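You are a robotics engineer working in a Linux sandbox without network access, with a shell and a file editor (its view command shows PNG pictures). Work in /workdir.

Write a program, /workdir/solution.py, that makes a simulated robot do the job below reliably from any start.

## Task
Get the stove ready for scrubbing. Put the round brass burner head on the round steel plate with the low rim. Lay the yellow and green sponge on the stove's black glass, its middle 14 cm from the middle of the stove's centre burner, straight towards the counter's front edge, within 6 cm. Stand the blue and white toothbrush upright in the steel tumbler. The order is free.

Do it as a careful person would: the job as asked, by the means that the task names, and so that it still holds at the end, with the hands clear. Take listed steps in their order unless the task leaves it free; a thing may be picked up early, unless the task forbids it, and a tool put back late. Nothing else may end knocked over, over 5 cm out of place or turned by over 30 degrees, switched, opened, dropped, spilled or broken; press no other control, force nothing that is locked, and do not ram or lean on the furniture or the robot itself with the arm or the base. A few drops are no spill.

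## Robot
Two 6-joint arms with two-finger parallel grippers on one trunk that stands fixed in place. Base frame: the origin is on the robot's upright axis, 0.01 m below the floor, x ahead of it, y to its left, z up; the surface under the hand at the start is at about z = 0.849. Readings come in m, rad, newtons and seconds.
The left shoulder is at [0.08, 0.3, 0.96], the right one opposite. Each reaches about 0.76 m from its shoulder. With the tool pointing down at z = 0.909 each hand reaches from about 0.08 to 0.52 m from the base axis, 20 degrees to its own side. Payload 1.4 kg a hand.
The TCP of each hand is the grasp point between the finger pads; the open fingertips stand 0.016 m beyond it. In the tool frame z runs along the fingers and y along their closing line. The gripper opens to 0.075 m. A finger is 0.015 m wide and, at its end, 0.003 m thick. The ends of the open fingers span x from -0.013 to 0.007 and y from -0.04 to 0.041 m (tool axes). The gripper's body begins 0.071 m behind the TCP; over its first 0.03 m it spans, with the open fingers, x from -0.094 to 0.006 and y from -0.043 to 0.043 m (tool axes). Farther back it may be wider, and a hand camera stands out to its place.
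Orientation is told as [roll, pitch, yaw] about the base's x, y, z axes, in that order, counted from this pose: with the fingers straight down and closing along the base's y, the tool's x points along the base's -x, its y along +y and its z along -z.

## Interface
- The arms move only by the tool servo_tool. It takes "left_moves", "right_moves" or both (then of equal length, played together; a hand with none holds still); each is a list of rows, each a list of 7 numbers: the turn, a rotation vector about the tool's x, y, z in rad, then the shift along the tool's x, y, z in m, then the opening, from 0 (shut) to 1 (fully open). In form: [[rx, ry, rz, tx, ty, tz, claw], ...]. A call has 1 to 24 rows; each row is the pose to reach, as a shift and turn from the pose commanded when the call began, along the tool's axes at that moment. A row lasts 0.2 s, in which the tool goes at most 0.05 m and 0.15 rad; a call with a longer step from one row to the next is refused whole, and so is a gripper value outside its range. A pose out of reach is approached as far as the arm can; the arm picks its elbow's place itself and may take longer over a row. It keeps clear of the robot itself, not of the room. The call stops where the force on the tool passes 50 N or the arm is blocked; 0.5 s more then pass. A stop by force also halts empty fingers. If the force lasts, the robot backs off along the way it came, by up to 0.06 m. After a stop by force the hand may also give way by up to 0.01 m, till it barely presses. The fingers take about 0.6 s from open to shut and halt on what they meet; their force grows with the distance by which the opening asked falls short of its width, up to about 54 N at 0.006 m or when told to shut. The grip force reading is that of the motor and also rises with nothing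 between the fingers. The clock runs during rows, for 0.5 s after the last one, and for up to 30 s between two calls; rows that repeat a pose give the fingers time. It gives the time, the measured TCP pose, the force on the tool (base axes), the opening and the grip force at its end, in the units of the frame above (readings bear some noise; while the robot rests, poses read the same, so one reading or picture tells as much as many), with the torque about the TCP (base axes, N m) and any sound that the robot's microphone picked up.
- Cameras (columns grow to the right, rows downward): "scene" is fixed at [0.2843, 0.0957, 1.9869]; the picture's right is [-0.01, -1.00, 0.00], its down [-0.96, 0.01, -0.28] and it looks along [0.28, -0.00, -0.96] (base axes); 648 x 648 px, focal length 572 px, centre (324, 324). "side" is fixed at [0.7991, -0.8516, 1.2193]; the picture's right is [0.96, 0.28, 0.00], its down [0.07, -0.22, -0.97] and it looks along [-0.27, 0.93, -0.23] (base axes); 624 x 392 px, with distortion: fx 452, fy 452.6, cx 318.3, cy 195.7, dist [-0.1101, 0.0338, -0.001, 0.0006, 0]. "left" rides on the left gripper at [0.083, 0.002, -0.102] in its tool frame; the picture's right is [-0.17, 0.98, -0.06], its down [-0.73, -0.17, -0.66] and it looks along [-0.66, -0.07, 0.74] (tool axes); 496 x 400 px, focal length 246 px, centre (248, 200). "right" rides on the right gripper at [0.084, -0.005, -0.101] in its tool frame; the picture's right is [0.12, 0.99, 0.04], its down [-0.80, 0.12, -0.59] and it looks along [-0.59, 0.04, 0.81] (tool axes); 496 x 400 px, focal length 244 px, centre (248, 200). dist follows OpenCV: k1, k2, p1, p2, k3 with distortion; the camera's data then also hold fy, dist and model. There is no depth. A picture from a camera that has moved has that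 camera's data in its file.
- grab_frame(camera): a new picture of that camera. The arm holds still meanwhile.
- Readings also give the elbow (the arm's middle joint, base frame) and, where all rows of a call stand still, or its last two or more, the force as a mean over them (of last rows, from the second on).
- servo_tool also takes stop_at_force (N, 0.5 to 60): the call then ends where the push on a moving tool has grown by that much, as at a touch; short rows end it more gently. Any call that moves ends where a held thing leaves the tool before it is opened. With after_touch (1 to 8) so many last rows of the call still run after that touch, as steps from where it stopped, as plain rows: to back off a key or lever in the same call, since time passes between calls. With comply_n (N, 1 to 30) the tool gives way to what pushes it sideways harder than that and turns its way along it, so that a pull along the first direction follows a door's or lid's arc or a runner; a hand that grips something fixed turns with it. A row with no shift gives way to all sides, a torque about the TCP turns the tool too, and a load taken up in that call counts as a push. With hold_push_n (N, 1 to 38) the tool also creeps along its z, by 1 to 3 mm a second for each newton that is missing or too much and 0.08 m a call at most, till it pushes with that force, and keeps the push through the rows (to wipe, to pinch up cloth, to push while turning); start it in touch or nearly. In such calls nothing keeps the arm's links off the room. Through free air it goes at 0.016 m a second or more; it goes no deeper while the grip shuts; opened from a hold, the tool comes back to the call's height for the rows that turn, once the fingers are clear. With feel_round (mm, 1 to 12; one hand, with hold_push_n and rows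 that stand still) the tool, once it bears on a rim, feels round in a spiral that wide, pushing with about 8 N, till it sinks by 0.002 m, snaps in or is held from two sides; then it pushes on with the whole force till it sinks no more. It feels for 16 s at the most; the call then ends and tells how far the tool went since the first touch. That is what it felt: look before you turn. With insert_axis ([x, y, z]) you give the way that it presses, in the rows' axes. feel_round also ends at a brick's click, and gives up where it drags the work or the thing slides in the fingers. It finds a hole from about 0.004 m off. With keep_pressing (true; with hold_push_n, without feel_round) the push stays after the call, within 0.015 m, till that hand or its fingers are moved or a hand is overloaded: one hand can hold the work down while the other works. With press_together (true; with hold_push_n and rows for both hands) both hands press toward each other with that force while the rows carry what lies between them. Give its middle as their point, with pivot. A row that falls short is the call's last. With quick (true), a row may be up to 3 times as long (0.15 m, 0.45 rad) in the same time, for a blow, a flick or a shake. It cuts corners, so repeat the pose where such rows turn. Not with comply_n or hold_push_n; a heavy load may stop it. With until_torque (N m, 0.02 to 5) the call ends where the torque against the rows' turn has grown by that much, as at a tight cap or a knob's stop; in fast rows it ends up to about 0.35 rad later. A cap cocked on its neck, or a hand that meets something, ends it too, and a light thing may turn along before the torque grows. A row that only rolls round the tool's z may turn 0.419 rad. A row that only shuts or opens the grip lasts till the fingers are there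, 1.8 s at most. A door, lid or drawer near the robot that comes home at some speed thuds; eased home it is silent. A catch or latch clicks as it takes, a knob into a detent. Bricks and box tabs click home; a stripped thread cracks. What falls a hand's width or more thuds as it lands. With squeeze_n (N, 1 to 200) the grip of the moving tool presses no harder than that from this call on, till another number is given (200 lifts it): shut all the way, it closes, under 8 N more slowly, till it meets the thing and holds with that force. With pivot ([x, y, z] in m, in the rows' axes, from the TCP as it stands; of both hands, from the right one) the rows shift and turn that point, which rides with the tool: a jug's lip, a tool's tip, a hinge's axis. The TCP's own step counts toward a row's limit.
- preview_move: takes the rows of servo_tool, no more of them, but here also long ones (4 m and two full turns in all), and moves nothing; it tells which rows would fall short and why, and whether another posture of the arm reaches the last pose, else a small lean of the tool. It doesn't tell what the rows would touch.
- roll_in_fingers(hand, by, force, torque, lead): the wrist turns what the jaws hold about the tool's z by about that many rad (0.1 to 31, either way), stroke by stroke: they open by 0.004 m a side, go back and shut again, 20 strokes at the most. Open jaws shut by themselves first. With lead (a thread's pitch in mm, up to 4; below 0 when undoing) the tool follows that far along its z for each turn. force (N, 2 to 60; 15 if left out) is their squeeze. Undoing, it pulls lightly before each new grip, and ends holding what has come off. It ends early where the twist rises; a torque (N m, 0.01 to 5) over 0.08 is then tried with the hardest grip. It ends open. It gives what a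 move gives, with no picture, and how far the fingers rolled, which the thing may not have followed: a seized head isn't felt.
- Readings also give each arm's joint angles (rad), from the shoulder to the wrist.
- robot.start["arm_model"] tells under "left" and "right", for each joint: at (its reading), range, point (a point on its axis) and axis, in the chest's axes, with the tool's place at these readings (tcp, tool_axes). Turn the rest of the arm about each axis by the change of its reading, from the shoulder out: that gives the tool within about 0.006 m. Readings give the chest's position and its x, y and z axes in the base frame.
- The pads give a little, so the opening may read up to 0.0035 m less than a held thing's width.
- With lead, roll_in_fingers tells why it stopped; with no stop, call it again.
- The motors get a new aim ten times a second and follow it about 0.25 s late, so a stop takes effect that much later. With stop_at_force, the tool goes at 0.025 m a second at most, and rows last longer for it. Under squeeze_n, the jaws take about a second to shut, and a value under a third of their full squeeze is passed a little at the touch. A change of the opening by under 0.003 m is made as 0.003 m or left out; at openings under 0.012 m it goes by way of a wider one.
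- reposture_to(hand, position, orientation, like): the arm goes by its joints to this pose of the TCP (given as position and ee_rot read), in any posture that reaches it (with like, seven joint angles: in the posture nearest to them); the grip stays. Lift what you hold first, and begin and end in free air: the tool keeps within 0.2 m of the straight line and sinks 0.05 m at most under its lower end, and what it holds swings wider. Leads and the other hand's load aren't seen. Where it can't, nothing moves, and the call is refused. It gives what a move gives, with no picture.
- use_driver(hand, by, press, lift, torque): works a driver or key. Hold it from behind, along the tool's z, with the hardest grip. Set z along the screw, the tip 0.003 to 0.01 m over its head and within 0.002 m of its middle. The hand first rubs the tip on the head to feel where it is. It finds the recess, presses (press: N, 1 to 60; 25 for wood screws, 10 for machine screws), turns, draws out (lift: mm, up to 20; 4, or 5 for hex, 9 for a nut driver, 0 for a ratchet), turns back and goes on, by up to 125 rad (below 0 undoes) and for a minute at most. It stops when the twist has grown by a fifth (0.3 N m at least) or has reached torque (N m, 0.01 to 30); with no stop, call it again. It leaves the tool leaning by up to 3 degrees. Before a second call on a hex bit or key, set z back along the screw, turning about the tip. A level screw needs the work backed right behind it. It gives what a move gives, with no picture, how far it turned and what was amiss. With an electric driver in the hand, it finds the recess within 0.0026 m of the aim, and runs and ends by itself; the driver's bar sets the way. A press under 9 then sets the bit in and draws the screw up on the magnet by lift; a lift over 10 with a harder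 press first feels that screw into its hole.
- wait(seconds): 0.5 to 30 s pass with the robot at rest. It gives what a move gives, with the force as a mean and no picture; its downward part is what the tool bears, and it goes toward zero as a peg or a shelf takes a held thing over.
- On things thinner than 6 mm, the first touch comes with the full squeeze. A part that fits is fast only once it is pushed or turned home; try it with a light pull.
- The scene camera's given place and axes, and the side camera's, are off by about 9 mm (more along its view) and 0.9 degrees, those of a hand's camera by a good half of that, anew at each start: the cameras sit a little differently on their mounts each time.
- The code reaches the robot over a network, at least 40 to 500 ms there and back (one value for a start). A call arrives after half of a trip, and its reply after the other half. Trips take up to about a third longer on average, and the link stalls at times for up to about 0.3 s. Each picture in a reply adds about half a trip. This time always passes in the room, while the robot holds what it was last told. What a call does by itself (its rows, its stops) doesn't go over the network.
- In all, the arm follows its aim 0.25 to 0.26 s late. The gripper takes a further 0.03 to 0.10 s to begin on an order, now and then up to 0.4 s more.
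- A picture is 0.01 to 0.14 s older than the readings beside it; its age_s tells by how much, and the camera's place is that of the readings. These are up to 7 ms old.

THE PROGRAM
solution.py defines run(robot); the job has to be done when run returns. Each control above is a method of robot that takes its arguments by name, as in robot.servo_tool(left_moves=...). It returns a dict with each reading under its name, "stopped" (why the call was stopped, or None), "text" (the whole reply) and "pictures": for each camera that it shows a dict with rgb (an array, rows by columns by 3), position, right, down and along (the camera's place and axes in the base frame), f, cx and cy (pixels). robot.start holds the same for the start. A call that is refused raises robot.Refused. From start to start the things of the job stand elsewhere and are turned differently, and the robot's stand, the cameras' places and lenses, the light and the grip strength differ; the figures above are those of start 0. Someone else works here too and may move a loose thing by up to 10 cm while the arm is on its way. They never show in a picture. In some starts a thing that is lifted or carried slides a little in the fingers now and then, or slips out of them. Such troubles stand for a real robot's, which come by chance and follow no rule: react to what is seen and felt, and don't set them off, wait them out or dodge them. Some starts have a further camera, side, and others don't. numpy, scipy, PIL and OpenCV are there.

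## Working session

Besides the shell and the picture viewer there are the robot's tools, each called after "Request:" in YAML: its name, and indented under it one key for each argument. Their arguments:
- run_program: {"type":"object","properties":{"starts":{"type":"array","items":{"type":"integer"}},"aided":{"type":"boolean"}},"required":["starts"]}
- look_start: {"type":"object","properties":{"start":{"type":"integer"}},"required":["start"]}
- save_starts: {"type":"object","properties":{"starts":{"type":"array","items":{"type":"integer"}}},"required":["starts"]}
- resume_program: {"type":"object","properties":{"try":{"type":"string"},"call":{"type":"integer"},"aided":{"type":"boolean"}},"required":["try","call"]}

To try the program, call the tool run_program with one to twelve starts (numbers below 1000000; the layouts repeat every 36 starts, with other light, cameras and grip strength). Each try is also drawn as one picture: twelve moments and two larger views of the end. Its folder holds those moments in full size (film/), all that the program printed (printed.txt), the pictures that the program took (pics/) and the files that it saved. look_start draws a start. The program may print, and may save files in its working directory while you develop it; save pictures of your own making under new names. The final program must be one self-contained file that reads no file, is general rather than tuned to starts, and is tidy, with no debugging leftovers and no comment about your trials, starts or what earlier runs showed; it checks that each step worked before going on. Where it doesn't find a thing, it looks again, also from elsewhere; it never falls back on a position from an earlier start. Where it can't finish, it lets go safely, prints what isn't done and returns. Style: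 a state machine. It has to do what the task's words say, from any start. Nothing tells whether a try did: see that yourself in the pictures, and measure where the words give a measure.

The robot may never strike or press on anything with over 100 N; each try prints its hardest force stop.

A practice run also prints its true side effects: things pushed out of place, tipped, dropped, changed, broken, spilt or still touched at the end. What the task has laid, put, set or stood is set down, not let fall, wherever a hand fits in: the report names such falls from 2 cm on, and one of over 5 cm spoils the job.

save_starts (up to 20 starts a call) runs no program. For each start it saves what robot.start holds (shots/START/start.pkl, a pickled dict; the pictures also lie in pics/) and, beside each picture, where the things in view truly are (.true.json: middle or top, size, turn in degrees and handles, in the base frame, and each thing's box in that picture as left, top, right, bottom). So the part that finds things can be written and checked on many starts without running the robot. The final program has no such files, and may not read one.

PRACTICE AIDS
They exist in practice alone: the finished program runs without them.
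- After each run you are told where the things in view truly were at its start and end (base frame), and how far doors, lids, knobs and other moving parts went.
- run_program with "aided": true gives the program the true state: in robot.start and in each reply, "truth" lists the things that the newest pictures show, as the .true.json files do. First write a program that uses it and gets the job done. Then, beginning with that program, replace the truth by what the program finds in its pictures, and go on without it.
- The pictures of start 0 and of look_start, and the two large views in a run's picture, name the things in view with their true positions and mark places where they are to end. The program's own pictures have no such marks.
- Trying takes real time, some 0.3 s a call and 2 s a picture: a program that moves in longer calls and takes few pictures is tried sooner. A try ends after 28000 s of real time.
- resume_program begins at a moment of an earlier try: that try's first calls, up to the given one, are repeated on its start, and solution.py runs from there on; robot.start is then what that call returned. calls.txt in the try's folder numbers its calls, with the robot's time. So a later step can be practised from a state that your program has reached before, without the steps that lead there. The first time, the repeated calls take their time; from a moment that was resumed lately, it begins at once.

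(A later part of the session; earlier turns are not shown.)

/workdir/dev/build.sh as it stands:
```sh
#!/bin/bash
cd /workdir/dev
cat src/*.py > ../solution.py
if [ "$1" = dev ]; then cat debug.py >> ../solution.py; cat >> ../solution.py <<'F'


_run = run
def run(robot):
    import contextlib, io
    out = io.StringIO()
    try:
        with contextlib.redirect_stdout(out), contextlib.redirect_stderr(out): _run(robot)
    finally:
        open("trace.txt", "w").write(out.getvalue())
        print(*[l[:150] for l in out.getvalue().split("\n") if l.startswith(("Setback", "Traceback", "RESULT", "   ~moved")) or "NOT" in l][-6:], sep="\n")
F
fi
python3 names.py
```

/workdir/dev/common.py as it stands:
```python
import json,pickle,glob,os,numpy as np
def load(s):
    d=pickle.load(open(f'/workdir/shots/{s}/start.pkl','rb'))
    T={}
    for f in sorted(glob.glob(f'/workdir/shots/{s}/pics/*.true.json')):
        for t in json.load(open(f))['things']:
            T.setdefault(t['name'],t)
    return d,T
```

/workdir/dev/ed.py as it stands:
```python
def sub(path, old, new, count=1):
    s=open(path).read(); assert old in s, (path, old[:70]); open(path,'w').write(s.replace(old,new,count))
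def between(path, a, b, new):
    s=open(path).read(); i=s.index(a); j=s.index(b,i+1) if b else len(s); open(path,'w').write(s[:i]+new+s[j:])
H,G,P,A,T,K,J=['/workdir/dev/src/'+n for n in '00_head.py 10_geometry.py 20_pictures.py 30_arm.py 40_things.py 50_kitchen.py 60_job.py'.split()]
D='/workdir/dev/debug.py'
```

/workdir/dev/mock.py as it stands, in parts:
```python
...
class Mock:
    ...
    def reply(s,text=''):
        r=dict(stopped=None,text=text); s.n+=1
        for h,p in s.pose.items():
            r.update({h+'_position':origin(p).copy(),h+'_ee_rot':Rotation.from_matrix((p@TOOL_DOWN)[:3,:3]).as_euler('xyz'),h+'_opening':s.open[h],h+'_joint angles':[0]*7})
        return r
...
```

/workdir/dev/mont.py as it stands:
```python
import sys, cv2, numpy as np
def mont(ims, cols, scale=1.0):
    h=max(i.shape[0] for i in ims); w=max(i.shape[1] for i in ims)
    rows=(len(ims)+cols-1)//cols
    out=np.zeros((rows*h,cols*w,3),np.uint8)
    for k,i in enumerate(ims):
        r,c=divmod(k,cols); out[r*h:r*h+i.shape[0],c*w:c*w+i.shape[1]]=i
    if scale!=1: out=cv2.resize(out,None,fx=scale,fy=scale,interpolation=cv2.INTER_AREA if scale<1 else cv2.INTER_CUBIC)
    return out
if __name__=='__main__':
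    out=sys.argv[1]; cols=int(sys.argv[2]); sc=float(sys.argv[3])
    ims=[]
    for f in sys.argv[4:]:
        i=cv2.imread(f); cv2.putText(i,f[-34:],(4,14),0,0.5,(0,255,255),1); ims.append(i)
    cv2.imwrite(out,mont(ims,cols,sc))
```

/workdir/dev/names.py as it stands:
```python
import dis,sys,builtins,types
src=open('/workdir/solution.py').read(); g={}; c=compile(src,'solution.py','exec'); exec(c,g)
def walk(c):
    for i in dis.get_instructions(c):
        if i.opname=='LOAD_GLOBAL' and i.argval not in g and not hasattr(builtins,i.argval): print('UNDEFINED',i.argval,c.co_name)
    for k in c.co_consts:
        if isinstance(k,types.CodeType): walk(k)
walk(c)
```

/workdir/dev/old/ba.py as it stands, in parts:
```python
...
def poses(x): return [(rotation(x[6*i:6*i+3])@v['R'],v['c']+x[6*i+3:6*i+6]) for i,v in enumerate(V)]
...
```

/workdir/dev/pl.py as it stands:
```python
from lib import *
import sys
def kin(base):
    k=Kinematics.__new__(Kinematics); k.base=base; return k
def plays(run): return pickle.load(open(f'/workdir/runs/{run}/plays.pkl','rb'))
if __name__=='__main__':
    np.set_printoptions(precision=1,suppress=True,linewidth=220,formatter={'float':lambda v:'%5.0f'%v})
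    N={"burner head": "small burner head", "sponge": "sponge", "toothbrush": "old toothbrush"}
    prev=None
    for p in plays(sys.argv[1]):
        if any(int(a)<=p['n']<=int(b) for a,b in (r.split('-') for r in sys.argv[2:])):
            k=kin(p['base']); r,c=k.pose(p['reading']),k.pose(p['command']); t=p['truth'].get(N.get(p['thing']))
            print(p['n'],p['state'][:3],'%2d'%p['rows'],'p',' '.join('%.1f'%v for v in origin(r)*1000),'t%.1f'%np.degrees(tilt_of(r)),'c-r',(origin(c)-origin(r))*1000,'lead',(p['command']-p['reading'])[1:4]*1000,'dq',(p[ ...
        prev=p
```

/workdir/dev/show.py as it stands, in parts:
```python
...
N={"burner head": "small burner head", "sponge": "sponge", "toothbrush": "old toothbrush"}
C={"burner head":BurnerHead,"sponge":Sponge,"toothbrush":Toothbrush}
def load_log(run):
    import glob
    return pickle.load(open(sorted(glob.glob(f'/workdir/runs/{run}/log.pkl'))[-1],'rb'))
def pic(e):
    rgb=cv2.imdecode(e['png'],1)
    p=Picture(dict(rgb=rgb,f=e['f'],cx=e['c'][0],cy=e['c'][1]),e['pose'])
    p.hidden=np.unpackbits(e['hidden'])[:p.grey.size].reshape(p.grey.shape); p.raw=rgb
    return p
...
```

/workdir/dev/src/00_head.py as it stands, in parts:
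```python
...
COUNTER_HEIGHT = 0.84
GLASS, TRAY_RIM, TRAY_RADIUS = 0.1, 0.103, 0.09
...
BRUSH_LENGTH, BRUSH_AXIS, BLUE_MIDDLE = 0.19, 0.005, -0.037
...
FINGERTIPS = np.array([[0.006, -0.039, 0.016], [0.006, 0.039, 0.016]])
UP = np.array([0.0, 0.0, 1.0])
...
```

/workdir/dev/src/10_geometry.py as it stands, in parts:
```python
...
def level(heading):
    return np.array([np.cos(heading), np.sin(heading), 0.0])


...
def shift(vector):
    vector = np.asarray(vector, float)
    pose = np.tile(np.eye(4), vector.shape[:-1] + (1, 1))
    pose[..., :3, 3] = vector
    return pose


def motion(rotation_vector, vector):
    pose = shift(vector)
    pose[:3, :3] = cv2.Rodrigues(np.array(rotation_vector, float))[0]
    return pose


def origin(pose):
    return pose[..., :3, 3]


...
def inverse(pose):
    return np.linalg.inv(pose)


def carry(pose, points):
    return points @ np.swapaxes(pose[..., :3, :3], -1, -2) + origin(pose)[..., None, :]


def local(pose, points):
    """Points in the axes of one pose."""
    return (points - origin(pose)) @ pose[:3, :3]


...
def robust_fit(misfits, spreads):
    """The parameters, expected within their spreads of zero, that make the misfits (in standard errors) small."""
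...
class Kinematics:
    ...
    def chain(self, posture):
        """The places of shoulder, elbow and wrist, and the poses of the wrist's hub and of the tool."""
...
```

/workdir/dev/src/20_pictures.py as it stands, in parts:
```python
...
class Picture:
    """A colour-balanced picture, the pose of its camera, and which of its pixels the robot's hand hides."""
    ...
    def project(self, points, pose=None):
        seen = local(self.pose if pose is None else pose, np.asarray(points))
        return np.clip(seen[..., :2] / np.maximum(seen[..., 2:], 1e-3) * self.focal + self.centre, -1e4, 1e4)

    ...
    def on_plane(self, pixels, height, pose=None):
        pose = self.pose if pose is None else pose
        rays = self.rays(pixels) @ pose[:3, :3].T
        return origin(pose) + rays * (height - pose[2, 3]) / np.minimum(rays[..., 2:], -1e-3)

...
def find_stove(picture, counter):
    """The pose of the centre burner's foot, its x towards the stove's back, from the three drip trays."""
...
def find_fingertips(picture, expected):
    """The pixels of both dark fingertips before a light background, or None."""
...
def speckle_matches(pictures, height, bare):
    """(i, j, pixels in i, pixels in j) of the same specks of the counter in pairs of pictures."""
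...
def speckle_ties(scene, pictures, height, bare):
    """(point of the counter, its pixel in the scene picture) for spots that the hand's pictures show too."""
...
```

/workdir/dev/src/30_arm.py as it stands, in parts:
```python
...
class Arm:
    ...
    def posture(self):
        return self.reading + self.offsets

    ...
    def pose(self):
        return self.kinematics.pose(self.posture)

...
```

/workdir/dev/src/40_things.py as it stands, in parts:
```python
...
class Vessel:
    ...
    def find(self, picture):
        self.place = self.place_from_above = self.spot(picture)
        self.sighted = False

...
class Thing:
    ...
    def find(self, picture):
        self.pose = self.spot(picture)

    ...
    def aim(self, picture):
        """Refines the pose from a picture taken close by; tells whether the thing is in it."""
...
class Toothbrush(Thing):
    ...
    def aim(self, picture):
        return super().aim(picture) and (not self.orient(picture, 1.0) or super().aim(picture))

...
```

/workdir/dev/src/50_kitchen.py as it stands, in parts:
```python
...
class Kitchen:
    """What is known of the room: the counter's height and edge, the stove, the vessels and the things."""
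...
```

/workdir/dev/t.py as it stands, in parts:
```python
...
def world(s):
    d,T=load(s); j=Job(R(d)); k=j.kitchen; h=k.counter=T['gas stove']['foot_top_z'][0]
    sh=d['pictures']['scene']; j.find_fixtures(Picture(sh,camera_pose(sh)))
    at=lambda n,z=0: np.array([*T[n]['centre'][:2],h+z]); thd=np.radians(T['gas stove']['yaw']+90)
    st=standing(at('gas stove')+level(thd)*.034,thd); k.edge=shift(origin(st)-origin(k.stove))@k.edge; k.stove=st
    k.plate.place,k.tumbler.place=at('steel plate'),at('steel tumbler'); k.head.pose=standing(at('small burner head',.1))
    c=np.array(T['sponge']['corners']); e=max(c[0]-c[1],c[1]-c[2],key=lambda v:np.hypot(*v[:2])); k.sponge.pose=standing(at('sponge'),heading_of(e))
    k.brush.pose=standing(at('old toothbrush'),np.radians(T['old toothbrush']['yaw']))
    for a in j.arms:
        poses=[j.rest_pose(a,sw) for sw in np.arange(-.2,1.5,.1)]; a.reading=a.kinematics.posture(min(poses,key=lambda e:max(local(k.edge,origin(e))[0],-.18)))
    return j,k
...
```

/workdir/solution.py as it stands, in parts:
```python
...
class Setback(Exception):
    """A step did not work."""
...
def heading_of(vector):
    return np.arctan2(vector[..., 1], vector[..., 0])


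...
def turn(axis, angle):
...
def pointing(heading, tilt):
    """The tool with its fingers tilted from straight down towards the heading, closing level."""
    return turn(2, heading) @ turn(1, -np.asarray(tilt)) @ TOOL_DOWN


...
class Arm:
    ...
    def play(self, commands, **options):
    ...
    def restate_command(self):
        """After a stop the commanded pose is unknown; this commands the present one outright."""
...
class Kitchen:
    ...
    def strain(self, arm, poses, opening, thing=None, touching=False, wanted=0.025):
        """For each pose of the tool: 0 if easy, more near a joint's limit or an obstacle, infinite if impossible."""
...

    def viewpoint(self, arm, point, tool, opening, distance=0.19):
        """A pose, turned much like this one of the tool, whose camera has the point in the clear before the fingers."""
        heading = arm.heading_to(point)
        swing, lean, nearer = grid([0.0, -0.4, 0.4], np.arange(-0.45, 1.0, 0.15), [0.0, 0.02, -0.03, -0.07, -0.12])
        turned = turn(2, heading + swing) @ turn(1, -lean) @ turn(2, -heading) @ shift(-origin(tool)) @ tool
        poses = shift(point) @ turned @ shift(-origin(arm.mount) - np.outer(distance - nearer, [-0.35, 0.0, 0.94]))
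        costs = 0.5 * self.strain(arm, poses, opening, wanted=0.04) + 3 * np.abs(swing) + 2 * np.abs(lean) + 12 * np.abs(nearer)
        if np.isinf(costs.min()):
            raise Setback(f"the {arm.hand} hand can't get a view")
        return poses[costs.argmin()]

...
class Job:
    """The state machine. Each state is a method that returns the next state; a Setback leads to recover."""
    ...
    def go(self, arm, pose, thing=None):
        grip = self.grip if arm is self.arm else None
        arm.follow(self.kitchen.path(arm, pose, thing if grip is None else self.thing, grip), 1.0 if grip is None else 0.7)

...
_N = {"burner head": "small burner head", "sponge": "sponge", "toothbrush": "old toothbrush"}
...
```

```bash
cd /workdir/dev; ls -lt --time-style=+%H:%M | awk '{print $5,$6,$7}' | column -c 200; ls ../runs; for r in ../runs/00[6-9]*; do echo $r; grep -h "calib " $r/trace.txt $r/printed.txt 2>/dev/null | sed 's/  */ /g' | cut -c1-150 | sort -u; done; cat lib.py show.py
```

```text
003_start0
004_start0
004_start12
005_start12
005_start16
006_start0
007_start0
007_start3
007_start8
008_start1
008_start2
008_start4
008_start5
009_start1
009_start2
009_start4
../runs/006_start0
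 calib left [-0. -0.6 0.6 -0.1 0.2 1.3] mount [-1. -1.2 -5.6] counter 0.8476 [0.849, 0.963] ties 156 stove [6. 1.7] goal [819.1 233.6 947.6] edge 4.4
 calib right [ 1.2 -0.9 1. 2.4 2.7 -2. ] mount [ 5.4 -1.2 -8.1] counter 0.8489 [0.849, 0.963] ties 307 stove [-4.4 -9.4] goal [808.6 224.6 948.9] edge
../runs/007_start0
 calib left [-0. -0.5 0.5 -0. 0.2 1.2] mount [-0.9 -1.2 -5.7] counter 0.8474 [0.849, 0.963] ties 157 stove [6.2 2.2] goal [819.3 234. 947.4] edge 4.4
 calib right [ 1.2 -0.9 1.1 2.3 2.7 -1.9] mount [ 5.2 -1.5 -7.3] counter 0.8483 [0.849, 0.963] ties 310 stove [-4.3 -9.4] goal [808.7 224.6 948.3] edg
../runs/007_start3
 calib left [ 0.5 0. -0.1 0.4 1.1 -0.7] mount [-6.9 0.5 5.1] counter 0.8319 [0.833, 0.947] ties 122 stove [-0.4 -0.6] goal [716.6 306.8 931.9] edge -0
../runs/007_start8
 calib left [ 0.4 -0.6 0.9 -0.1 0.3 -3. ] mount [ 6.6 1. -3.8] counter 0.8295 [0.834, 0.948] ties 80 stove [ 0.5 -8.5] goal [774.9 254.4 929.5] edge 4
 calib right [0.8 0. 0. 1.3 2.7 0.4] mount [ 5.4 0.5 -5.4] counter 0.8301 [0.834, 0.948] ties 256 stove [-3.2 -6.9] goal [771.2 256. 930.1] edge 4.9
../runs/008_start1
../runs/008_start2
../runs/008_start4
../runs/008_start5
../runs/009_start1
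 calib left [ 0.4 0.6 0.3 3.9 -0.9 -2.4] mount [-4.8 0.1 0.5] counter 0.8423 [0.849, 0.963] ties 33 stove [-28.8 5.7] goal [805.5 307. 942.3] edge 4.5
../runs/009_start2
 calib left [ 0.7 0.3 0.4 2.9 -1.8 -0.3] mount [ 1.6 5.1 -3.4] counter 0.8365 [0.834, 0.948] ties 104 stove [-22.8 1.5] goal [ 16.5 918.1 936.5] edge 
../runs/009_start4
 calib left [-0.7 0.4 -0.2 -3.6 0.7 5.3] mount [1.1 2.6 0.3] counter 0.8270 [0.833, 0.947] ties 101 stove [19.6 -7.1] goal [819.7 248.9 927. ] edge 2.
 calib left [-0.7 0.4 -0.2 -3.6 0.7 5.3] mount [1.1 2.6 0.3] counter 0.8270 [0.833, 0.947] ties 73 stove [19.6 -7.1] goal [819.7 248.9 927. ] edge 2.3
 calib right [ 0.1 0.3 -0.1 -0.5 -0.2 -1.9] mount [ 2.8 1.6 -15.1] counter 0.8266 [0.833, 0.947] ties 73 stove [ 1.4 -6. ] goal [801.5 249.6 926.6] ed
 calib right [ 0.1 0.3 -0.1 -0.5 -0.2 -1.9] mount [ 2.8 1.6 -15.1] counter 0.8266 [0.833, 0.947] ties 73 stove [ 1.4 -7. ] goal [801.5 248.6 926.6] ed
import glob
from common import *
from mont import mont
exec(''.join(open(f).read() for f in sorted(glob.glob('/workdir/dev/src/*.py'))))
np.set_printoptions(precision=3,suppress=True,linewidth=200)

def tilt_of(tool): return np.arctan2(-tool[..., 2, 0], -tool[..., 2, 2])
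def slant_of(plan): return "s%.0f l%.0f" % (np.degrees(wrap(heading_of(plan.approach[:3, 1]) - heading_of(plan.grip[:3, 1]))), np.degrees(np.arcsin(plan.approach[2, 1])))
"""show.py run sel out [cols scale]: montage of logged pictures with believed model (magenta) and true centre (cyan). sel: comma list of call numbers or state/thing filter"""
from lib import *
import pickle,sys
from mont import mont
N={"burner head": "small burner head", "sponge": "sponge", "toothbrush": "old toothbrush"}
C={"burner head":BurnerHead,"sponge":Sponge,"toothbrush":Toothbrush}
def load_log(run):
    import glob
    return pickle.load(open(sorted(glob.glob(f'/workdir/runs/{run}/log.pkl'))[-1],'rb'))
def pic(e):
    rgb=cv2.imdecode(e['png'],1)
    p=Picture(dict(rgb=rgb,f=e['f'],cx=e['c'][0],cy=e['c'][1]),e['pose'])
    p.hidden=np.unpackbits(e['hidden'])[:p.grey.size].reshape(p.grey.shape); p.raw=rgb
    return p
def draw(e,marks=True):
    p=pic(e); im=p.raw.copy()
    if marks:
        cs,_=cv2.findContours(p.hidden,cv2.RETR_LIST,cv2.CHAIN_APPROX_NONE); cv2.drawContours(im,cs,-1,(255,128,0),1)
        if e['thing'] and e['cam']!='scene':
            pose=e['believed'] if e['grip'] is None else e['tool']@inverse(e['grip'])
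            if pose is not None:
                cv2.polylines(im,[cv2.convexHull(p.project(carry(pose,C[e['thing']].model)).astype(np.int32))],True,(255,0,255),1)
    cv2.putText(im,'%d %s'%(e['n'],e['state']),(4,16),0,.55,(255,255,0),1)
    return im
if __name__=='__main__':
    L=load_log(sys.argv[1]); sel=sys.argv[2].split(',')
    if sel==['list']:
        print([(e['n'],e['state'][:5],e['cam'][0]) for e in L]); sys.exit()
    es=[e for e in L if str(e['n']) in sel]
    m=mont([draw(e,len(sys.argv)<6)[...,::-1] for e in es],int(sys.argv[3]) if len(sys.argv)>3 else 3,float(sys.argv[4]) if len(sys.argv)>4 else 1)
    cv2.imwrite('/workdir/dev/m1.png',m)bash: column: command not found
```

```bash
cd /workdir/dev; ls | tr '\n' ' '; cat > cal.py <<'E'
"""Collects calibration data from runs: cal.py RUN... -> cal/RUN_hand.pkl"""
from show import *
from pl import kin, plays
import os
os.makedirs('cal',exist_ok=True)
MID={"burner head": 0.012, "sponge": 0.0165, "toothbrush": 0.0085}
def collect(run):
    L=load_log(run); P=plays(run)
    for hand in ('left','right'):
        ps=[p for p in P if p['hand']==hand]
        if not np.any(ps[-1]['offsets']): continue
        first=next(p['n'] for p in ps if np.any(p['offsets'])); k=kin(ps[0]['base']); off=ps[-1]['offsets']
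        cal=[e for e in L if e['cam']==hand and e['n']<first]
        told=inverse(cal[0]['tool'])@cal[0]['pose']
        n=0
        while True:
            p=pic(cal[n]); tips=find_fingertips(p,p.project(FINGERTIPS,told)); n+=1
            if tips is not None: break
        cal=cal[n:]; e=cal[0]
        kit=Kitchen([]); kit.stove,kit.edge,kit.counter=e['stove'],e['edge'],e['counter']; kit.plate.place,kit.tumbler.place=e['plate'],e['tumbler']
        pics=[pic(e) for e in cal]; matches=speckle_matches(pics,kit.counter,kit.bare)
        readings=np.array([k.posture(e['tool']) for e in cal])
        later=[]
        for e in L:
            if e['cam']==hand and e['n']>first and e['state'] in('approach','align') and e['grip'] is None and e['believed'] is not None:
                t=C[e['thing']](kit); t.pose=e['believed']; p=pic(e)
                if isinstance(t,Toothbrush): t.evidence=9
                if t.aim(p):
                    tr=e['truth'][N[e['thing']]]
                    if isinstance(t,Toothbrush):
                        true=np.array(tr['centre'])+level(np.radians(tr['yaw']))*BLUE_MIDDLE; seen=origin(t.pose@shift([BLUE_MIDDLE,0,.0085]))
                    else: true=np.array(tr['centre']); seen=origin(t.pose)+UP*MID[e['thing']]
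                    later.append(dict(n=e['n'],thing=e['thing'],state=e['state'],reading=k.posture(e['tool'])-off,incam=local(e['pose'],seen),true=true))
        scene=[e for e in L if e['cam']=='scene' and e['n']<cal[0]['n']][-1]
        mount=next(inverse(e['tool'])@e['pose'] for e in L if e['cam']==hand and e['n']>first)
        counter=next(e['counter'] for e in L if e['cam']==hand and e['n']>first)
        for p,r in zip(pics,readings): p.pose=k.pose(r+off)@mount
        sp=pic(scene); ties=[]
        allties=speckle_ties(sp,pics,counter,kit.bare); good={tuple(np.round(a,6)) for a,b in allties}
        for i,p in enumerate(pics):
            for a,b in speckle_ties(sp,[p],counter,kit.bare):
                if tuple(np.round(a,6)) in good: ties.append((i,p.project(a),b))
        T=scene['truth']; tc=T['gas stove']['foot_top_z'][0]
        # pixels of known points in the scene picture
        kit.counter=scene['counter']; marks=[]
        for v,nm in ((kit.plate,'steel plate'),(kit.tumbler,'steel tumbler')):
            v.find(sp)
            if v.place is not None: marks.append((np.array([*T[nm]['centre'][:2],tc+v.rim]),sp.project(v.place+UP*v.rim)))
        for t in kit.things[:2]:
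            t.find(sp)
            if t.pose is not None:
                c=np.array(T[N[t.name]]['centre']); marks.append((c+UP*(t.patch_height-MID[t.name]),sp.project(origin(t.pose)+UP*t.patch_height)))
        st=T['gas stove']; marks.append((np.array([*(np.array(st["centre"]) + level(np.radians(st["yaw"] + 90)) * .034)[:2],tc+TRAY_RIM]),sp.project(origin(find_stove(sp,kit.counter))+UP*TRAY_RIM)))
        pickle.dump(dict(base=k.base,told=told,tips=tips,matches=matches,readings=readings,later=later,f=pics[0].focal,c=pics[0].centre,counter=tc,ties=ties,marks=marks,scene=(sp.pose,sp.focal,sp.centre),off=off),open(f'cal/{run}_{hand}.pkl','wb'))
        print(run,hand,len(matches),len(later),len(ties),len(marks))
if __name__=='__main__':
    for r in sys.argv[1:]: collect(r)
E
time python3 cal.py 007_start0 007_start3 007_start8 009_start1 009_start2 009_start4
```

```text
NOTES.md a.py build.sh common.py debug.py ed.py lib.py m1.png m2.png m2.sh mock.py mont.py names.py o0.txt o1.txt old pl.py show.py src t.py viewlog.py 007_start0 left 21 9 156 5
007_start0 right 21 2 153 5
007_start3 left 21 82 121 5
007_start8 left 21 11 76 5
007_start8 right 21 4 175 5
009_start1 left 21 17 26 5
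009_start2 left 21 20 103 5
009_start4 left 21 5 101 5
009_start4 right 21 4 73 5
real	0m48.468s
user	0m54.112s
sys	0m1.009s
```

```bash
cd /workdir/dev; cat > cal2.py <<'E'
from lib import *
from pl import kin
import pickle,sys
np.set_printoptions(formatter={'float':lambda v:'%5.1f'%v})
def cam(f,c,pose=None):
    p=Picture.__new__(Picture); p.focal,p.centre,p.pose=f,c,pose; return p
def rob(raw,knee=1.5): return raw/(1+(raw/knee)**2)**.35
def true_scene(d):
    sp=cam(*d['scene'][1:],d['scene'][0]); pts,px=map(np.array,zip(*d['marks']))
    f=robust_fit(lambda p:(sp.project(pts,sp.pose@motion(p[:3],p[3:]))-px).ravel()/.5,[.01]*3+[.006,.006,.012])
    sp.pose=sp.pose@motion(f[:3],f[3:]); return sp
def fit(d,truth=False,tcp=.003,spread=[.03]*6,msig=4,mr=.007,mt=.004,tsig=.5):
    k=kin(d['base']); pc=cam(d['f'],d['c']); R=d['readings']; sp=true_scene(d)
    later=d['later']; LR=np.array([l['reading'] for l in later]); LI=np.array([l['incam'] for l in later]); LT=np.array([l['true'] for l in later])
    ti=np.array([t[0] for t in d['ties']]); ta=np.array([t[1] for t in d['ties']]); tp=sp.on_plane(np.array([t[2] for t in d['ties']]),d['counter'])
    S=np.array(list(spread)+[mr]*3+[mt]*3+[.02])
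    def errs(p):
        mount=d['told']@motion(p[6:9],p[9:12]); cams=k.pose(R+p[:6])@mount
        e=np.concatenate([pc.on_plane(ta[ti==i],COUNTER_HEIGHT+p[12],cams[i])-tp[ti==i] for i in range(len(R))])
        lc=k.pose(LR+p[:6])@mount
        return e,carry(lc,LI[:,None])[:,0]-LT
    def res(s,knee):
        p=s*S; tools=k.pose(R+p[:6]); mount=d['told']@motion(p[6:9],p[9:12]); cams=tools@mount
        rows=[(pc.project(pc.on_plane(a,COUNTER_HEIGHT+p[12],cams[i]),cams[j])-b)/msig for i,j,a,b in d['matches']]
        rows.append((pc.project(FINGERTIPS,mount)-d['tips'])/tsig)
        hard=[s]
        if truth:
            e,l=errs(p); hard+=[e.ravel()/.002/np.sqrt(len(e))*2, l.ravel()/.003/np.sqrt(len(l))*2]
        else: hard.append((origin(tools)-origin(k.pose(R))).mean(0)/tcp)
        return np.concatenate([rob(np.concatenate([r.ravel() for r in rows]),knee)]+hard)
    s=np.zeros(13)
    for knee in (30,1.5): s=least_squares(res,s,args=(knee,),max_nfev=40).x
    p=s*S; e,l=errs(p); nm=sum(2*len(m[2]) for m in d['matches'])
    return p,e,l,np.sqrt((res(s,30)[:nm]**2).mean())*msig,(origin(k.pose(R+p[:6]))-origin(k.pose(R))).mean(0)
def line(name,d,r):
    p,e,l,rms,dt=r
    print('%-18s'%name,np.degrees(p[:6]),'mr',np.degrees(p[6:9]),'mt',p[9:12]*1e3,'px%.2f'%rms,'dTCP',dt*1e3,'tie',e.mean(0)*1e3,'later',np.sqrt((l**2).mean(0))*1e3)
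D={f[4:-4]:pickle.load(open(f,'rb')) for f in sorted(glob.glob('cal/*.pkl'))}
if __name__=='__main__':
    for n,d in D.items():
        line(n,d,fit(d,True,spread=[.06]*6)); line('',d,fit(d))
E
python3 cal2.py
```

```text
007_start0_left    [  0.0   0.2  -0.6   0.6   0.3   1.2] mr [ -0.2  -0.2   0.0] mt [ -0.7   4.3  -3.7] px0.82 dTCP [ -0.4   0.2   0.9] tie [ -0.7   0.4  -0.8] later [  5.8   1.8   3.1]
                   [ -0.0  -0.5   0.5  -0.0   0.2   1.2] mr [ -0.0  -0.2  -0.0] mt [ -0.6   4.6  -3.6] px0.78 dTCP [ -1.9  -0.1   0.7] tie [ -1.2   0.3  -1.6] later [  6.4   1.9   4.0]
007_start0_right   [  1.8   0.7  -1.9   2.9   2.9  -1.8] mr [  0.6   0.2   0.1] mt [ -2.2   1.0  -9.9] px0.99 dTCP [ -5.3   2.2   4.0] tie [ -2.4  -0.1  -0.9] later [  3.0   1.5   3.1]
                   [  1.3  -0.0   0.1   2.5   2.6  -1.9] mr [  0.3  -0.1  -0.0] mt [ -0.9   0.2  -9.7] px0.77 dTCP [-10.7   0.2  -0.2] tie [-12.9  -0.8  -2.7] later [  9.4   0.6   0.2]
007_start3_left    [  0.4   0.4  -0.8   0.5   1.0  -0.7] mr [  0.5  -0.8  -0.3] mt [  1.2   2.5   8.1] px0.82 dTCP [  1.2  -0.3   1.1] tie [ -0.7  -1.8  -0.8] later [  2.0   1.8   2.2]
                   [  0.5   0.1  -0.1   0.4   1.1  -0.7] mr [  0.5  -0.8  -0.3] mt [  1.1   2.4   8.2] px0.80 dTCP [ -0.8  -0.6   0.3] tie [ -3.2  -2.7  -1.1] later [  2.1   3.2   1.4]
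007_start8_left    [  0.3   0.2  -1.0   1.2   0.2  -3.1] mr [ -0.1  -0.3   0.1] mt [  0.4  -3.8  -6.1] px0.87 dTCP [ -1.3  -0.9   3.2] tie [ -0.9  -1.8  -1.3] later [  5.2   4.6   4.3]
                   [  0.4  -0.6   0.8  -0.1   0.3  -3.0] mr [ -0.0  -0.3   0.1] mt [  0.2  -3.5  -6.9] px0.79 dTCP [ -2.6  -0.4   0.1] tie [ -1.6  -1.6  -4.7] later [  9.4   4.7   1.1]
007_start8_right   [  1.4  -0.0  -0.7   1.2   2.9   0.6] mr [  0.4   0.5   0.2] mt [ -1.1   0.3  -8.2] px0.89 dTCP [ -2.1   2.3   3.5] tie [ -1.7   0.3  -1.2] later [  2.4   2.3   3.1]
                   [  1.0   0.1  -0.1   1.2   2.6   0.4] mr [  0.3   0.1   0.1] mt [  1.1   0.0  -7.8] px0.83 dTCP [ -4.9   0.7  -0.5] tie [ -9.9  -0.1  -4.5] later [  5.1   2.6   2.2]
009_start1_left    [ -0.1   3.5  -6.3   7.1  -0.6  -2.0] mr [  0.2  -0.0  -0.4] mt [  0.2   0.2   1.2] px1.20 dTCP [ -5.5  -1.9   5.8] tie [ -3.5   1.4  -2.4] later [  3.2   4.7   6.3]
                   [ -0.1   1.4  -1.1   4.2  -0.9  -2.3] mr [  0.6  -0.0  -0.3] mt [  0.5   3.9   2.9] px0.97 dTCP [-12.9  -2.9  -3.8] tie [-15.8  -0.5  -8.1] later [  5.1   4.1   5.9]
009_start2_left    [ -1.9  -0.4   2.2   2.4  -1.7  -0.2] mr [ -0.3  -0.1  -0.0] mt [  3.1  -0.1  -2.5] px0.84 dTCP [ 16.4 -10.9  -6.7] tie [ -1.3   2.7   1.1] later [  7.3   5.6   4.2]
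                   [ -0.8   1.1  -0.6   3.1  -1.8  -0.4] mr [  0.1  -0.5  -0.1] mt [  5.1   1.2  -4.5] px0.73 dTCP [  6.0  -8.2  -2.9] tie [-15.6   6.1   1.1] later [ 12.4   9.5   4.2]
009_start4_left    [  0.3  -2.0   3.5  -4.5   0.8   5.7] mr [ -0.8   0.2   0.0] mt [ -0.6  -3.5  -0.9] px0.96 dTCP [  4.3   5.0  -2.3] tie [  1.9  -1.0  -0.5] later [  8.0   2.1   2.3]
                   [ -0.2  -0.6   1.0  -3.7   0.7   5.4] mr [ -0.0  -0.2  -0.0] mt [  2.0  -2.0  -0.0] px0.74 dTCP [ 11.8   2.5   0.0] tie [ 12.3  -2.6  -3.2] later [ 12.7   4.2   2.2]
009_start4_right   [ 20.9   0.9 -17.2  18.4  15.3  30.2] mr [  4.0  -7.2  -5.5] mt [ 33.4  -6.9  46.7] px30.54 dTCP [-27.5 123.0  66.9] tie [ -7.2  15.8  -0.8] later [ 39.5 243.4  14.9]
                   [  0.1   0.3  -0.1  -0.4  -0.2  -1.9] mr [  0.3   0.6   0.4] mt [  2.8   6.5 -13.7] px0.80 dTCP [  2.3  -0.3  -1.3] tie [ -3.6  -2.3  -6.1] later [ 63.4 305.6   6.7]
```

```bash
cd /workdir/dev; cat > cal3.py <<'E'
from cal2 import *
HOME=np.array([0,.463,1.628,1.045,0,0])
def fit(d,truth=False,spread=[.015,.015,.015,.04,.04,.04],msig=4,mr=.007,mt=.004,tsig=.5,bs=.02,home=HOME,flex=1e-6):
    k=kin(d['base']); pc=cam(d['f'],d['c']); R=d['readings']; sp=true_scene(d)
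    later=[l for l in d['later'] if np.linalg.norm(carry(k.pose(l['reading']+d['off'])@d['told'],l['incam'][None])[0]-l['true'])<.05]
    LR=np.array([l['reading'] for l in later]); LI=np.array([l['incam'] for l in later]); LT=np.array([l['true'] for l in later])
    ti=np.array([t[0] for t in d['ties']]); ta=np.array([t[1] for t in d['ties']]); tp=sp.on_plane(np.array([t[2] for t in d['ties']]),d['counter'])
    S=np.array(list(spread)+[mr]*3+[mt]*3+[.02]+[bs if truth else 1e-6]*3+[flex]*3)
    def fk(q,p):
        sh,el,wr,hub,tool=k.chain(q); a=q[...,1]; b=a+q[...,2]-k.CRANK; c=a+q[...,2]+q[...,3]
        t3=np.sin(c)*.25; t2=t3+np.sin(b)*.6; t1=t2+np.sin(a)*.9
        fl=np.stack([0*a,t1*p[16],t2*p[17],np.sin(c)*p[18],0*a,0*a],-1)
        return k.pose(q+p[:6]+fl)
    def tools(q,p): return shift(p[13:16]+origin(k.pose(home))-origin(fk(home,p)))@fk(q,p)
    def errs(p):
        mount=d['told']@motion(p[6:9],p[9:12]); cams=tools(R,p)@mount
        e=np.concatenate([pc.on_plane(ta[ti==i],COUNTER_HEIGHT+p[12],cams[i])-tp[ti==i] for i in range(len(R))])
        return e,carry(tools(LR,p)@mount,LI[:,None])[:,0]-LT
    def res(s,knee):
        p=s*S; mount=d['told']@motion(p[6:9],p[9:12]); cams=tools(R,p)@mount
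        rows=[(pc.project(pc.on_plane(a,COUNTER_HEIGHT+p[12],cams[i]),cams[j])-b)/msig for i,j,a,b in d['matches']]
        rows.append((pc.project(FINGERTIPS,mount)-d['tips'])/tsig)
        hard=[s]
        if truth:
            e,l=errs(p); hard+=[e.ravel()/.002/np.sqrt(len(e))*2, l.ravel()/.003/np.sqrt(len(l))*2]
        return np.concatenate([rob(np.concatenate([r.ravel() for r in rows]),knee)]+hard)
    s=np.zeros(len(S))
    for knee in (30,1.5): s=least_squares(res,s,args=(knee,),max_nfev=40).x
    p=s*S; e,l=errs(p); nm=sum(2*len(m[2]) for m in d['matches']); d['l']=later
    return p,e,l,np.sqrt((res(s,30)[:nm]**2).mean())*msig,p[13:16]
if __name__=='__main__':
    for n,d in D.items():
        line(n,d,fit(d,True)); line('',d,fit(d))
E
python3 cal3.py
```

```text
007_start0_left    [ -0.1  -0.1  -0.2   0.7   0.3   1.2] mr [ -0.3  -0.2   0.0] mt [ -0.8   4.0  -3.7] px0.81 dTCP [  0.6   0.7   0.3] tie [ -0.3   0.4  -0.8] later [  6.0   1.9   2.8]
                   [  0.0  -0.5   0.3   0.2   0.2   1.2] mr [ -0.0  -0.2  -0.0] mt [ -0.7   4.5  -3.5] px0.79 dTCP [ -0.0  -0.0  -0.0] tie [  0.3   0.2  -2.3] later [  6.1   1.9   3.4]
007_start0_right   [  1.6  -1.0   0.6   2.6   2.7  -1.9] mr [  0.2  -0.0   0.0] mt [ -1.2  -0.2  -9.2] px0.75 dTCP [ -0.1  -1.5   2.9] tie [ -0.8   0.1  -0.6] later [  1.9   0.6   1.2]
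                   [ -0.0  -0.6   0.5   2.7   2.7  -1.9] mr [  0.2  -0.0   0.0] mt [ -1.2  -0.1  -8.9] px0.76 dTCP [ -0.0   0.0  -0.0] tie [ -4.9  -1.9  -3.6] later [  2.8   0.8   2.1]
007_start3_left    [ -0.1   0.1  -0.7   0.7   1.0  -0.7] mr [  0.5  -0.7  -0.3] mt [  0.9   2.4   8.6] px0.82 dTCP [  1.4   0.5   0.8] tie [  0.2  -1.3  -0.7] later [  1.5   3.0   1.7]
                   [ -0.0  -0.1  -0.1   0.4   1.1  -0.7] mr [  0.5  -0.8  -0.3] mt [  1.1   2.4   8.2] px0.80 dTCP [  0.0  -0.0  -0.0] tie [ -0.7  -2.6  -1.5] later [  2.3   3.5   1.0]
007_start8_left    [  0.4  -0.4  -0.0   1.0   0.2  -3.1] mr [ -0.3  -0.3   0.1] mt [  0.4  -4.1  -5.9] px0.85 dTCP [  1.8  -0.8   2.7] tie [  0.5  -1.9  -0.8] later [  5.0   4.6   1.8]
                   [ -0.0  -0.4   0.6   0.1   0.3  -3.0] mr [ -0.0  -0.3   0.1] mt [  0.2  -3.5  -6.8] px0.80 dTCP [  0.0   0.0   0.0] tie [  1.6  -1.7  -4.8] later [  7.1   4.8   0.7]
007_start8_right   [  1.4  -0.4   0.1   1.2   2.9   0.6] mr [  0.1   0.3   0.3] mt [ -0.7  -0.6  -8.1] px0.83 dTCP [  1.5  -2.0   3.1] tie [ -0.7   0.3  -0.8] later [  2.7   2.2   1.9]
                   [  0.0   0.0   0.0   1.4   2.7   0.5] mr [  0.2   0.1   0.1] mt [  1.0  -0.3  -7.5] px0.83 dTCP [ -0.0   0.0   0.0] tie [ -8.1  -1.7  -4.6] later [  1.6   3.1   3.0]
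009_start1_left    [ -1.2   1.7  -1.2   4.2  -0.4  -2.1] mr [  0.1   0.1  -0.1] mt [ -0.4   3.1   0.2] px1.12 dTCP [ -5.7   7.9   3.7] tie [ -2.6   1.9  -1.4] later [  7.5   4.5   6.3]
                   [ -0.0   0.7   0.3   3.9  -0.9  -2.4] mr [  0.4  -0.1  -0.3] mt [  0.8   3.2   3.5] px0.97 dTCP [ -0.0  -0.0   0.0] tie [ -3.5  -2.4  -6.0] later [ 19.5   3.2   6.4]
009_start2_left    [ -1.2   0.4   0.4   3.0  -1.8  -0.3] mr [ -0.2  -0.4  -0.1] mt [  5.0   0.5  -4.0] px0.72 dTCP [ -5.1  -6.2  -3.1] tie [  0.0   0.0   0.4] later [  2.8   4.7   3.8]
                   [  0.0   0.4   0.4   2.9  -1.8  -0.3] mr [ -0.1  -0.4  -0.0] mt [  4.8   0.6  -4.0] px0.72 dTCP [ -0.0  -0.0   0.0] tie [ -1.9  -5.9   3.1] later [  4.8  11.3   4.5]
009_start4_left    [  0.1   0.6  -0.0  -3.5   1.0   5.7] mr [ -0.1   0.2   0.0] mt [ -0.6  -2.0  -0.7] px0.71 dTCP [  0.7   3.8   0.8] tie [  0.1   0.4  -0.5] later [  5.1   1.1   2.0]
                   [  0.0   0.4   0.2  -4.0   0.7   5.4] mr [  0.3  -0.3  -0.1] mt [  2.5  -1.2  -0.8] px0.66 dTCP [ -0.0   0.0   0.0] tie [  1.3  -1.0  -2.9] later [  5.4   3.9   3.1]
009_start4_right   [  0.3  -0.1   0.4  -1.1  -0.2  -1.9] mr [  0.3   0.6   0.4] mt [  2.6   6.5 -14.3] px0.80 dTCP [  1.4   1.9   3.6] tie [ -0.7   0.3  -0.7] later [  1.8   1.5   1.6]
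                   [  0.0   0.5   0.2  -0.9  -0.2  -1.9] mr [  0.3   0.6   0.4] mt [  2.8   6.6 -13.9] px0.79 dTCP [  0.0  -0.0   0.0] tie [ -5.3  -2.4  -5.2] later [  0.8   3.1   2.7]
```

```bash
cd /workdir/dev; python3 - <<'E'
from ed import *
sub(K,'''    def viewpoint(self, arm, point, tool, opening, distance=0.19):
        """A pose, turned much like this one of the tool, whose camera has the point in the clear before the fingers."""''','''    def viewpoint(self, arm, point, tool, distance):
        """A pose, turned much like this one of the tool, whose camera has the point before the fingers; or None."""''')
sub(K,'''self.strain(arm, poses, opening, wanted=0.04) + 3''','''self.strain(arm, poses, arm.opening, wanted=0.04) + 3''')
sub(K,'''        if np.isinf(costs.min()):
            raise Setback(f"the {arm.hand} hand can't get a view")
        return poses[costs.argmin()]''','''        return poses[costs.argmin()] if np.isfinite(costs.min()) else None''')
E
cat > probe_kin.py <<'E'

def _probe(job):
    arm, k, rng, out = job.arm, job.kitchen, np.random.default_rng(1), []
    name = _N[job.thing.name]
    inward = heading_of(k.edge[:3, 0])
    while len(out) < 70:
        h = rng.uniform(-1.0, 1.0) + inward * (len(out) % 2)
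        pose = shift([*(arm.kinematics.base + level(h) * rng.uniform(.28, .76))[:2], k.counter + rng.uniform(.08, .35)]) @ pointing(h, rng.uniform(-.1, 1.6)) @ turn(0, rng.uniform(-.6, .6) * (len(out) % 3 > 0)) @ turn(2, rng.uniform(-1.5, 1.5) * (len(out) % 3 > 0))
        if not k.strain(arm, pose[None], .075, job.thing, wanted=.09)[0] < 2: continue
        try: job.go(arm, pose)
        except Setback as e:
            print(e); arm.restate_command(); continue
        if not out: job.scene()
        arm.play([arm.command] * 2)
        t = arm.reply["truth"]; t = [x for x in (t if isinstance(t, list) else t["things"]) if x["name"] == name]
        if not t: job.scene(); print("unseen"); out.append(None); continue
        out.append(dict(reading=arm.reading, command=arm.command, joints=arm.reply[arm.hand + "_joint angles"], truth=t[0]))
    pickle.dump(dict(out=out, base=arm.kinematics.base, offsets=arm.offsets, grip=job.grip, hand=arm.hand, home=job.robot.start[arm.hand + "_joint angles"]), open(f"kin_{job.thing.name[:3]}.pkl", "wb"))

_tr, _done = Job.transport, set()
def _transport(job):
    if job.thing not in _done:
        _done.add(job.thing); _probe(job)
    return _tr(job)
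Job.transport = _transport
_init = Job.__init__
def _i(job, robot):
    _init(job, robot); job.given_up.add(job.kitchen.head)
Job.__init__ = _i
Job.SETBACKS = 2
E
./build.sh dev; cat probe_kin.py >> ../solution.py
```

```text
(no output)
```

Request:
run_program:
  starts: [1,2,4]
  aided: true

```text
start 1: the program ran to its end; ended at 1200 s after 467 calls; force stops 0; side effects: sponge was let fall 2 cm into its place; picture: runs/010_start1/film.png
truly, at the start (base frame, m): small burner head middle [0.786, 0.294, 0.961], turned -85.0 degrees; steel plate middle [0.588, 0.078, 0.862], turned 165.0 degrees; sponge middle [0.573, 0.321, 0.865]; gas stove middle [0.94, 0.309, 0.906], turned -85.0 degrees; old toothbrush middle [0.566, -0.264, 0.857], turned 118.0 degrees; steel tumbler middle [0.665, -0.211, 0.895], turned 19.0 degrees; large burner knob middle [0.717, 0.352, 0.909], turned to 0.0 degrees (shut 0.0, open 170.0); small burner knob middle [0.723, 0.286, 0.909], turned to 0.0 degrees (shut 0.0, open 170.0); medium burner knob middle [0.729, 0.22, 0.909], turned to 0.0 degrees (shut 0.0, open 170.0); top stove unit pan drawer middle [0.717, 0.138, 0.729], slid to 0.0 (shut 0.0, open 0.475)
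truly, at the end (base frame, m): small burner head middle [0.786, 0.294, 0.961], turned -85.0 degrees; steel plate middle [0.588, 0.078, 0.862], turned 165.0 degrees; sponge middle [0.83, 0.299, 0.981]; gas stove middle [0.94, 0.309, 0.906], turned -85.0 degrees; old toothbrush middle [0.687, -0.207, 0.948], turned -8.0 degrees; steel tumbler middle [0.665, -0.211, 0.895], turned 19.0 degrees
truly, parts that move: large burner knob turns from 0 (shut) to 170 (open) degrees: 0 at the start, 0 to 0 on the way, 0 at the end; small burner knob turns from 0 (shut) to 170 (open) degrees: 0 at the start, 0 to 0 on the way, 0 at the end; medium burner knob turns from 0 (shut) to 170 (open) degrees: 0 at the start, 0 to 0 on the way, 0 at the end; top stove unit pan drawer slides from 0 (shut) to 475 (open) mm: 0 at the start, 0 to 0 on the way, 0 at the end; middle stove unit pan drawer slides from 0 (shut) to 475 (open) mm: 0 at the start, 0 to 0 on the way, 0 at the end; hood fan switch turns from -8 (shut) to 8 (open) degrees: -8 at the start, -8 to -8 on the way, -8 at the end; hood light switch turns from -8 (shut) to 8 (open) degrees: -8 at the start, -8 to -8 on the way, -8 at the end
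The burner head is NOT on the plate.
RESULT head 293 z99 t0 | sponge 5 b144 z132 | brush 22 z99 t84 tumbler t0

start 2: the program ran to its end; ended at 931 s after 313 calls; force stops 0; side effects: none; picture: runs/010_start2/film.png
truly, at the start (base frame, m): small burner head middle [0.025, 0.867, 0.946], turned -1.0 degrees; steel plate middle [0.227, 0.604, 0.847], turned 5.0 degrees; sponge middle [-0.001, 0.607, 0.85]; gas stove middle [0.026, 1.022, 0.891], turned -1.0 degrees; old toothbrush middle [0.565, 0.682, 0.842], turned 117.0 degrees; steel tumbler middle [0.466, 0.609, 0.88], turned 3.0 degrees
truly, at the end (base frame, m): small burner head middle [0.025, 0.867, 0.946], turned -1.0 degrees; steel plate middle [0.227, 0.604, 0.847], turned 5.0 degrees; sponge middle [0.05, 0.918, 0.963]; gas stove middle [0.026, 1.022, 0.891], turned -1.0 degrees; old toothbrush middle [0.577, 0.69, 0.842], turned 113.0 degrees; steel tumbler middle [0.466, 0.609, 0.88], turned 3.0 degrees
truly, parts that move: small burner knob turns from 0 (shut) to 170 (open) degrees: 0 at the start, 0 to 0 on the way, 0 at the end; medium burner knob turns from 0 (shut) to 170 (open) degrees: 0 at the start, 0 to 0 on the way, 0 at the end; large burner knob turns from 0 (shut) to 170 (open) degrees: 0 at the start, 0 to 0 on the way, 0 at the end; top stove unit pan drawer slides from 0 (shut) to 475 (open) mm: 0 at the start, 0 to 0 on the way, 0 at the end; middle stove unit pan drawer slides from 0 (shut) to 475 (open) mm: 0 at the start, 0 to 0 on the way, 0 at the end; hood fan switch turns from -8 (shut) to 8 (open) degrees: -8 at the start, -8 to -8 on the way, -8 at the end; hood light switch turns from -8 (shut) to 8 (open) degrees: -8 at the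 start, -8 to -8 on the way, -8 at the end
Setback: the fingers missed the toothbrush
Setback: the fingers missed the toothbrush
The burner head is NOT on the plate.
The toothbrush is NOT upright in the tumbler.
RESULT head 332 z99 t0 | sponge 10 b140 z129 | brush 137 z8 t0 tumbler t0

start 4: the program ran to its end; ended at 1238 s after 462 calls; force stops 0; side effects: none; picture: runs/010_start4/film.png
truly, at the start (base frame, m): small burner head middle [0.751, 0.251, 0.945], turned -87.0 degrees; steel plate middle [0.525, 0.069, 0.846], turned -177.0 degrees; sponge middle [0.575, 0.28, 0.849]; gas stove middle [0.906, 0.26, 0.89], turned -87.0 degrees; old toothbrush middle [0.484, -0.343, 0.841], turned -55.0 degrees; steel tumbler middle [0.619, -0.318, 0.879], turned -33.0 degrees; large burner knob middle [0.685, 0.312, 0.893], turned to 0.0 degrees (shut 0.0, open 170.0); small burner knob middle [0.688, 0.246, 0.893], turned to 0.0 degrees (shut 0.0, open 170.0); medium burner knob middle [0.691, 0.18, 0.893], turned to 0.0 degrees (shut 0.0, open 170.0); top stove unit pan drawer middle [0.646, 0.111, 0.713], slid to 0.0 (shut 0.0, open 0.475)
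truly, at the end (base frame, m): small burner head middle [0.751, 0.251, 0.945], turned -87.0 degrees; steel plate middle [0.525, 0.069, 0.846], turned -177.0 degrees; sponge middle [0.807, 0.269, 0.962]; gas stove middle [0.906, 0.26, 0.89], turned -87.0 degrees; old toothbrush middle [0.642, -0.318, 0.931], turned 13.0 degrees; steel tumbler middle [0.619, -0.318, 0.879], turned -33.0 degrees
truly, parts that move: large burner knob turns from 0 (shut) to 170 (open) degrees: 0 at the start, 0 to 0 on the way, 0 at the end; small burner knob turns from 0 (shut) to 170 (open) degrees: 0 at the start, 0 to 0 on the way, 0 at the end; medium burner knob turns from 0 (shut) to 170 (open) degrees: 0 at the start, 0 to 0 on the way, 0 at the end; top stove unit pan drawer slides from 0 (shut) to 475 (open) mm: 0 at the start, 0 to 0 on the way, 0 at the end; middle stove unit pan drawer slides from 0 (shut) to 475 (open) mm: 0 at the start, 0 to 0 on the way, 0 at the end; hood light switch turns from -8 (shut) to 8 (open) degrees: -8 at the start, -8 to -8 on the way, -8 at the end
The burner head is NOT on the plate.
RESULT head 290 z99 t0 | sponge 15 b133 z129 | brush 23 z98 t79 tumbler t0
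```

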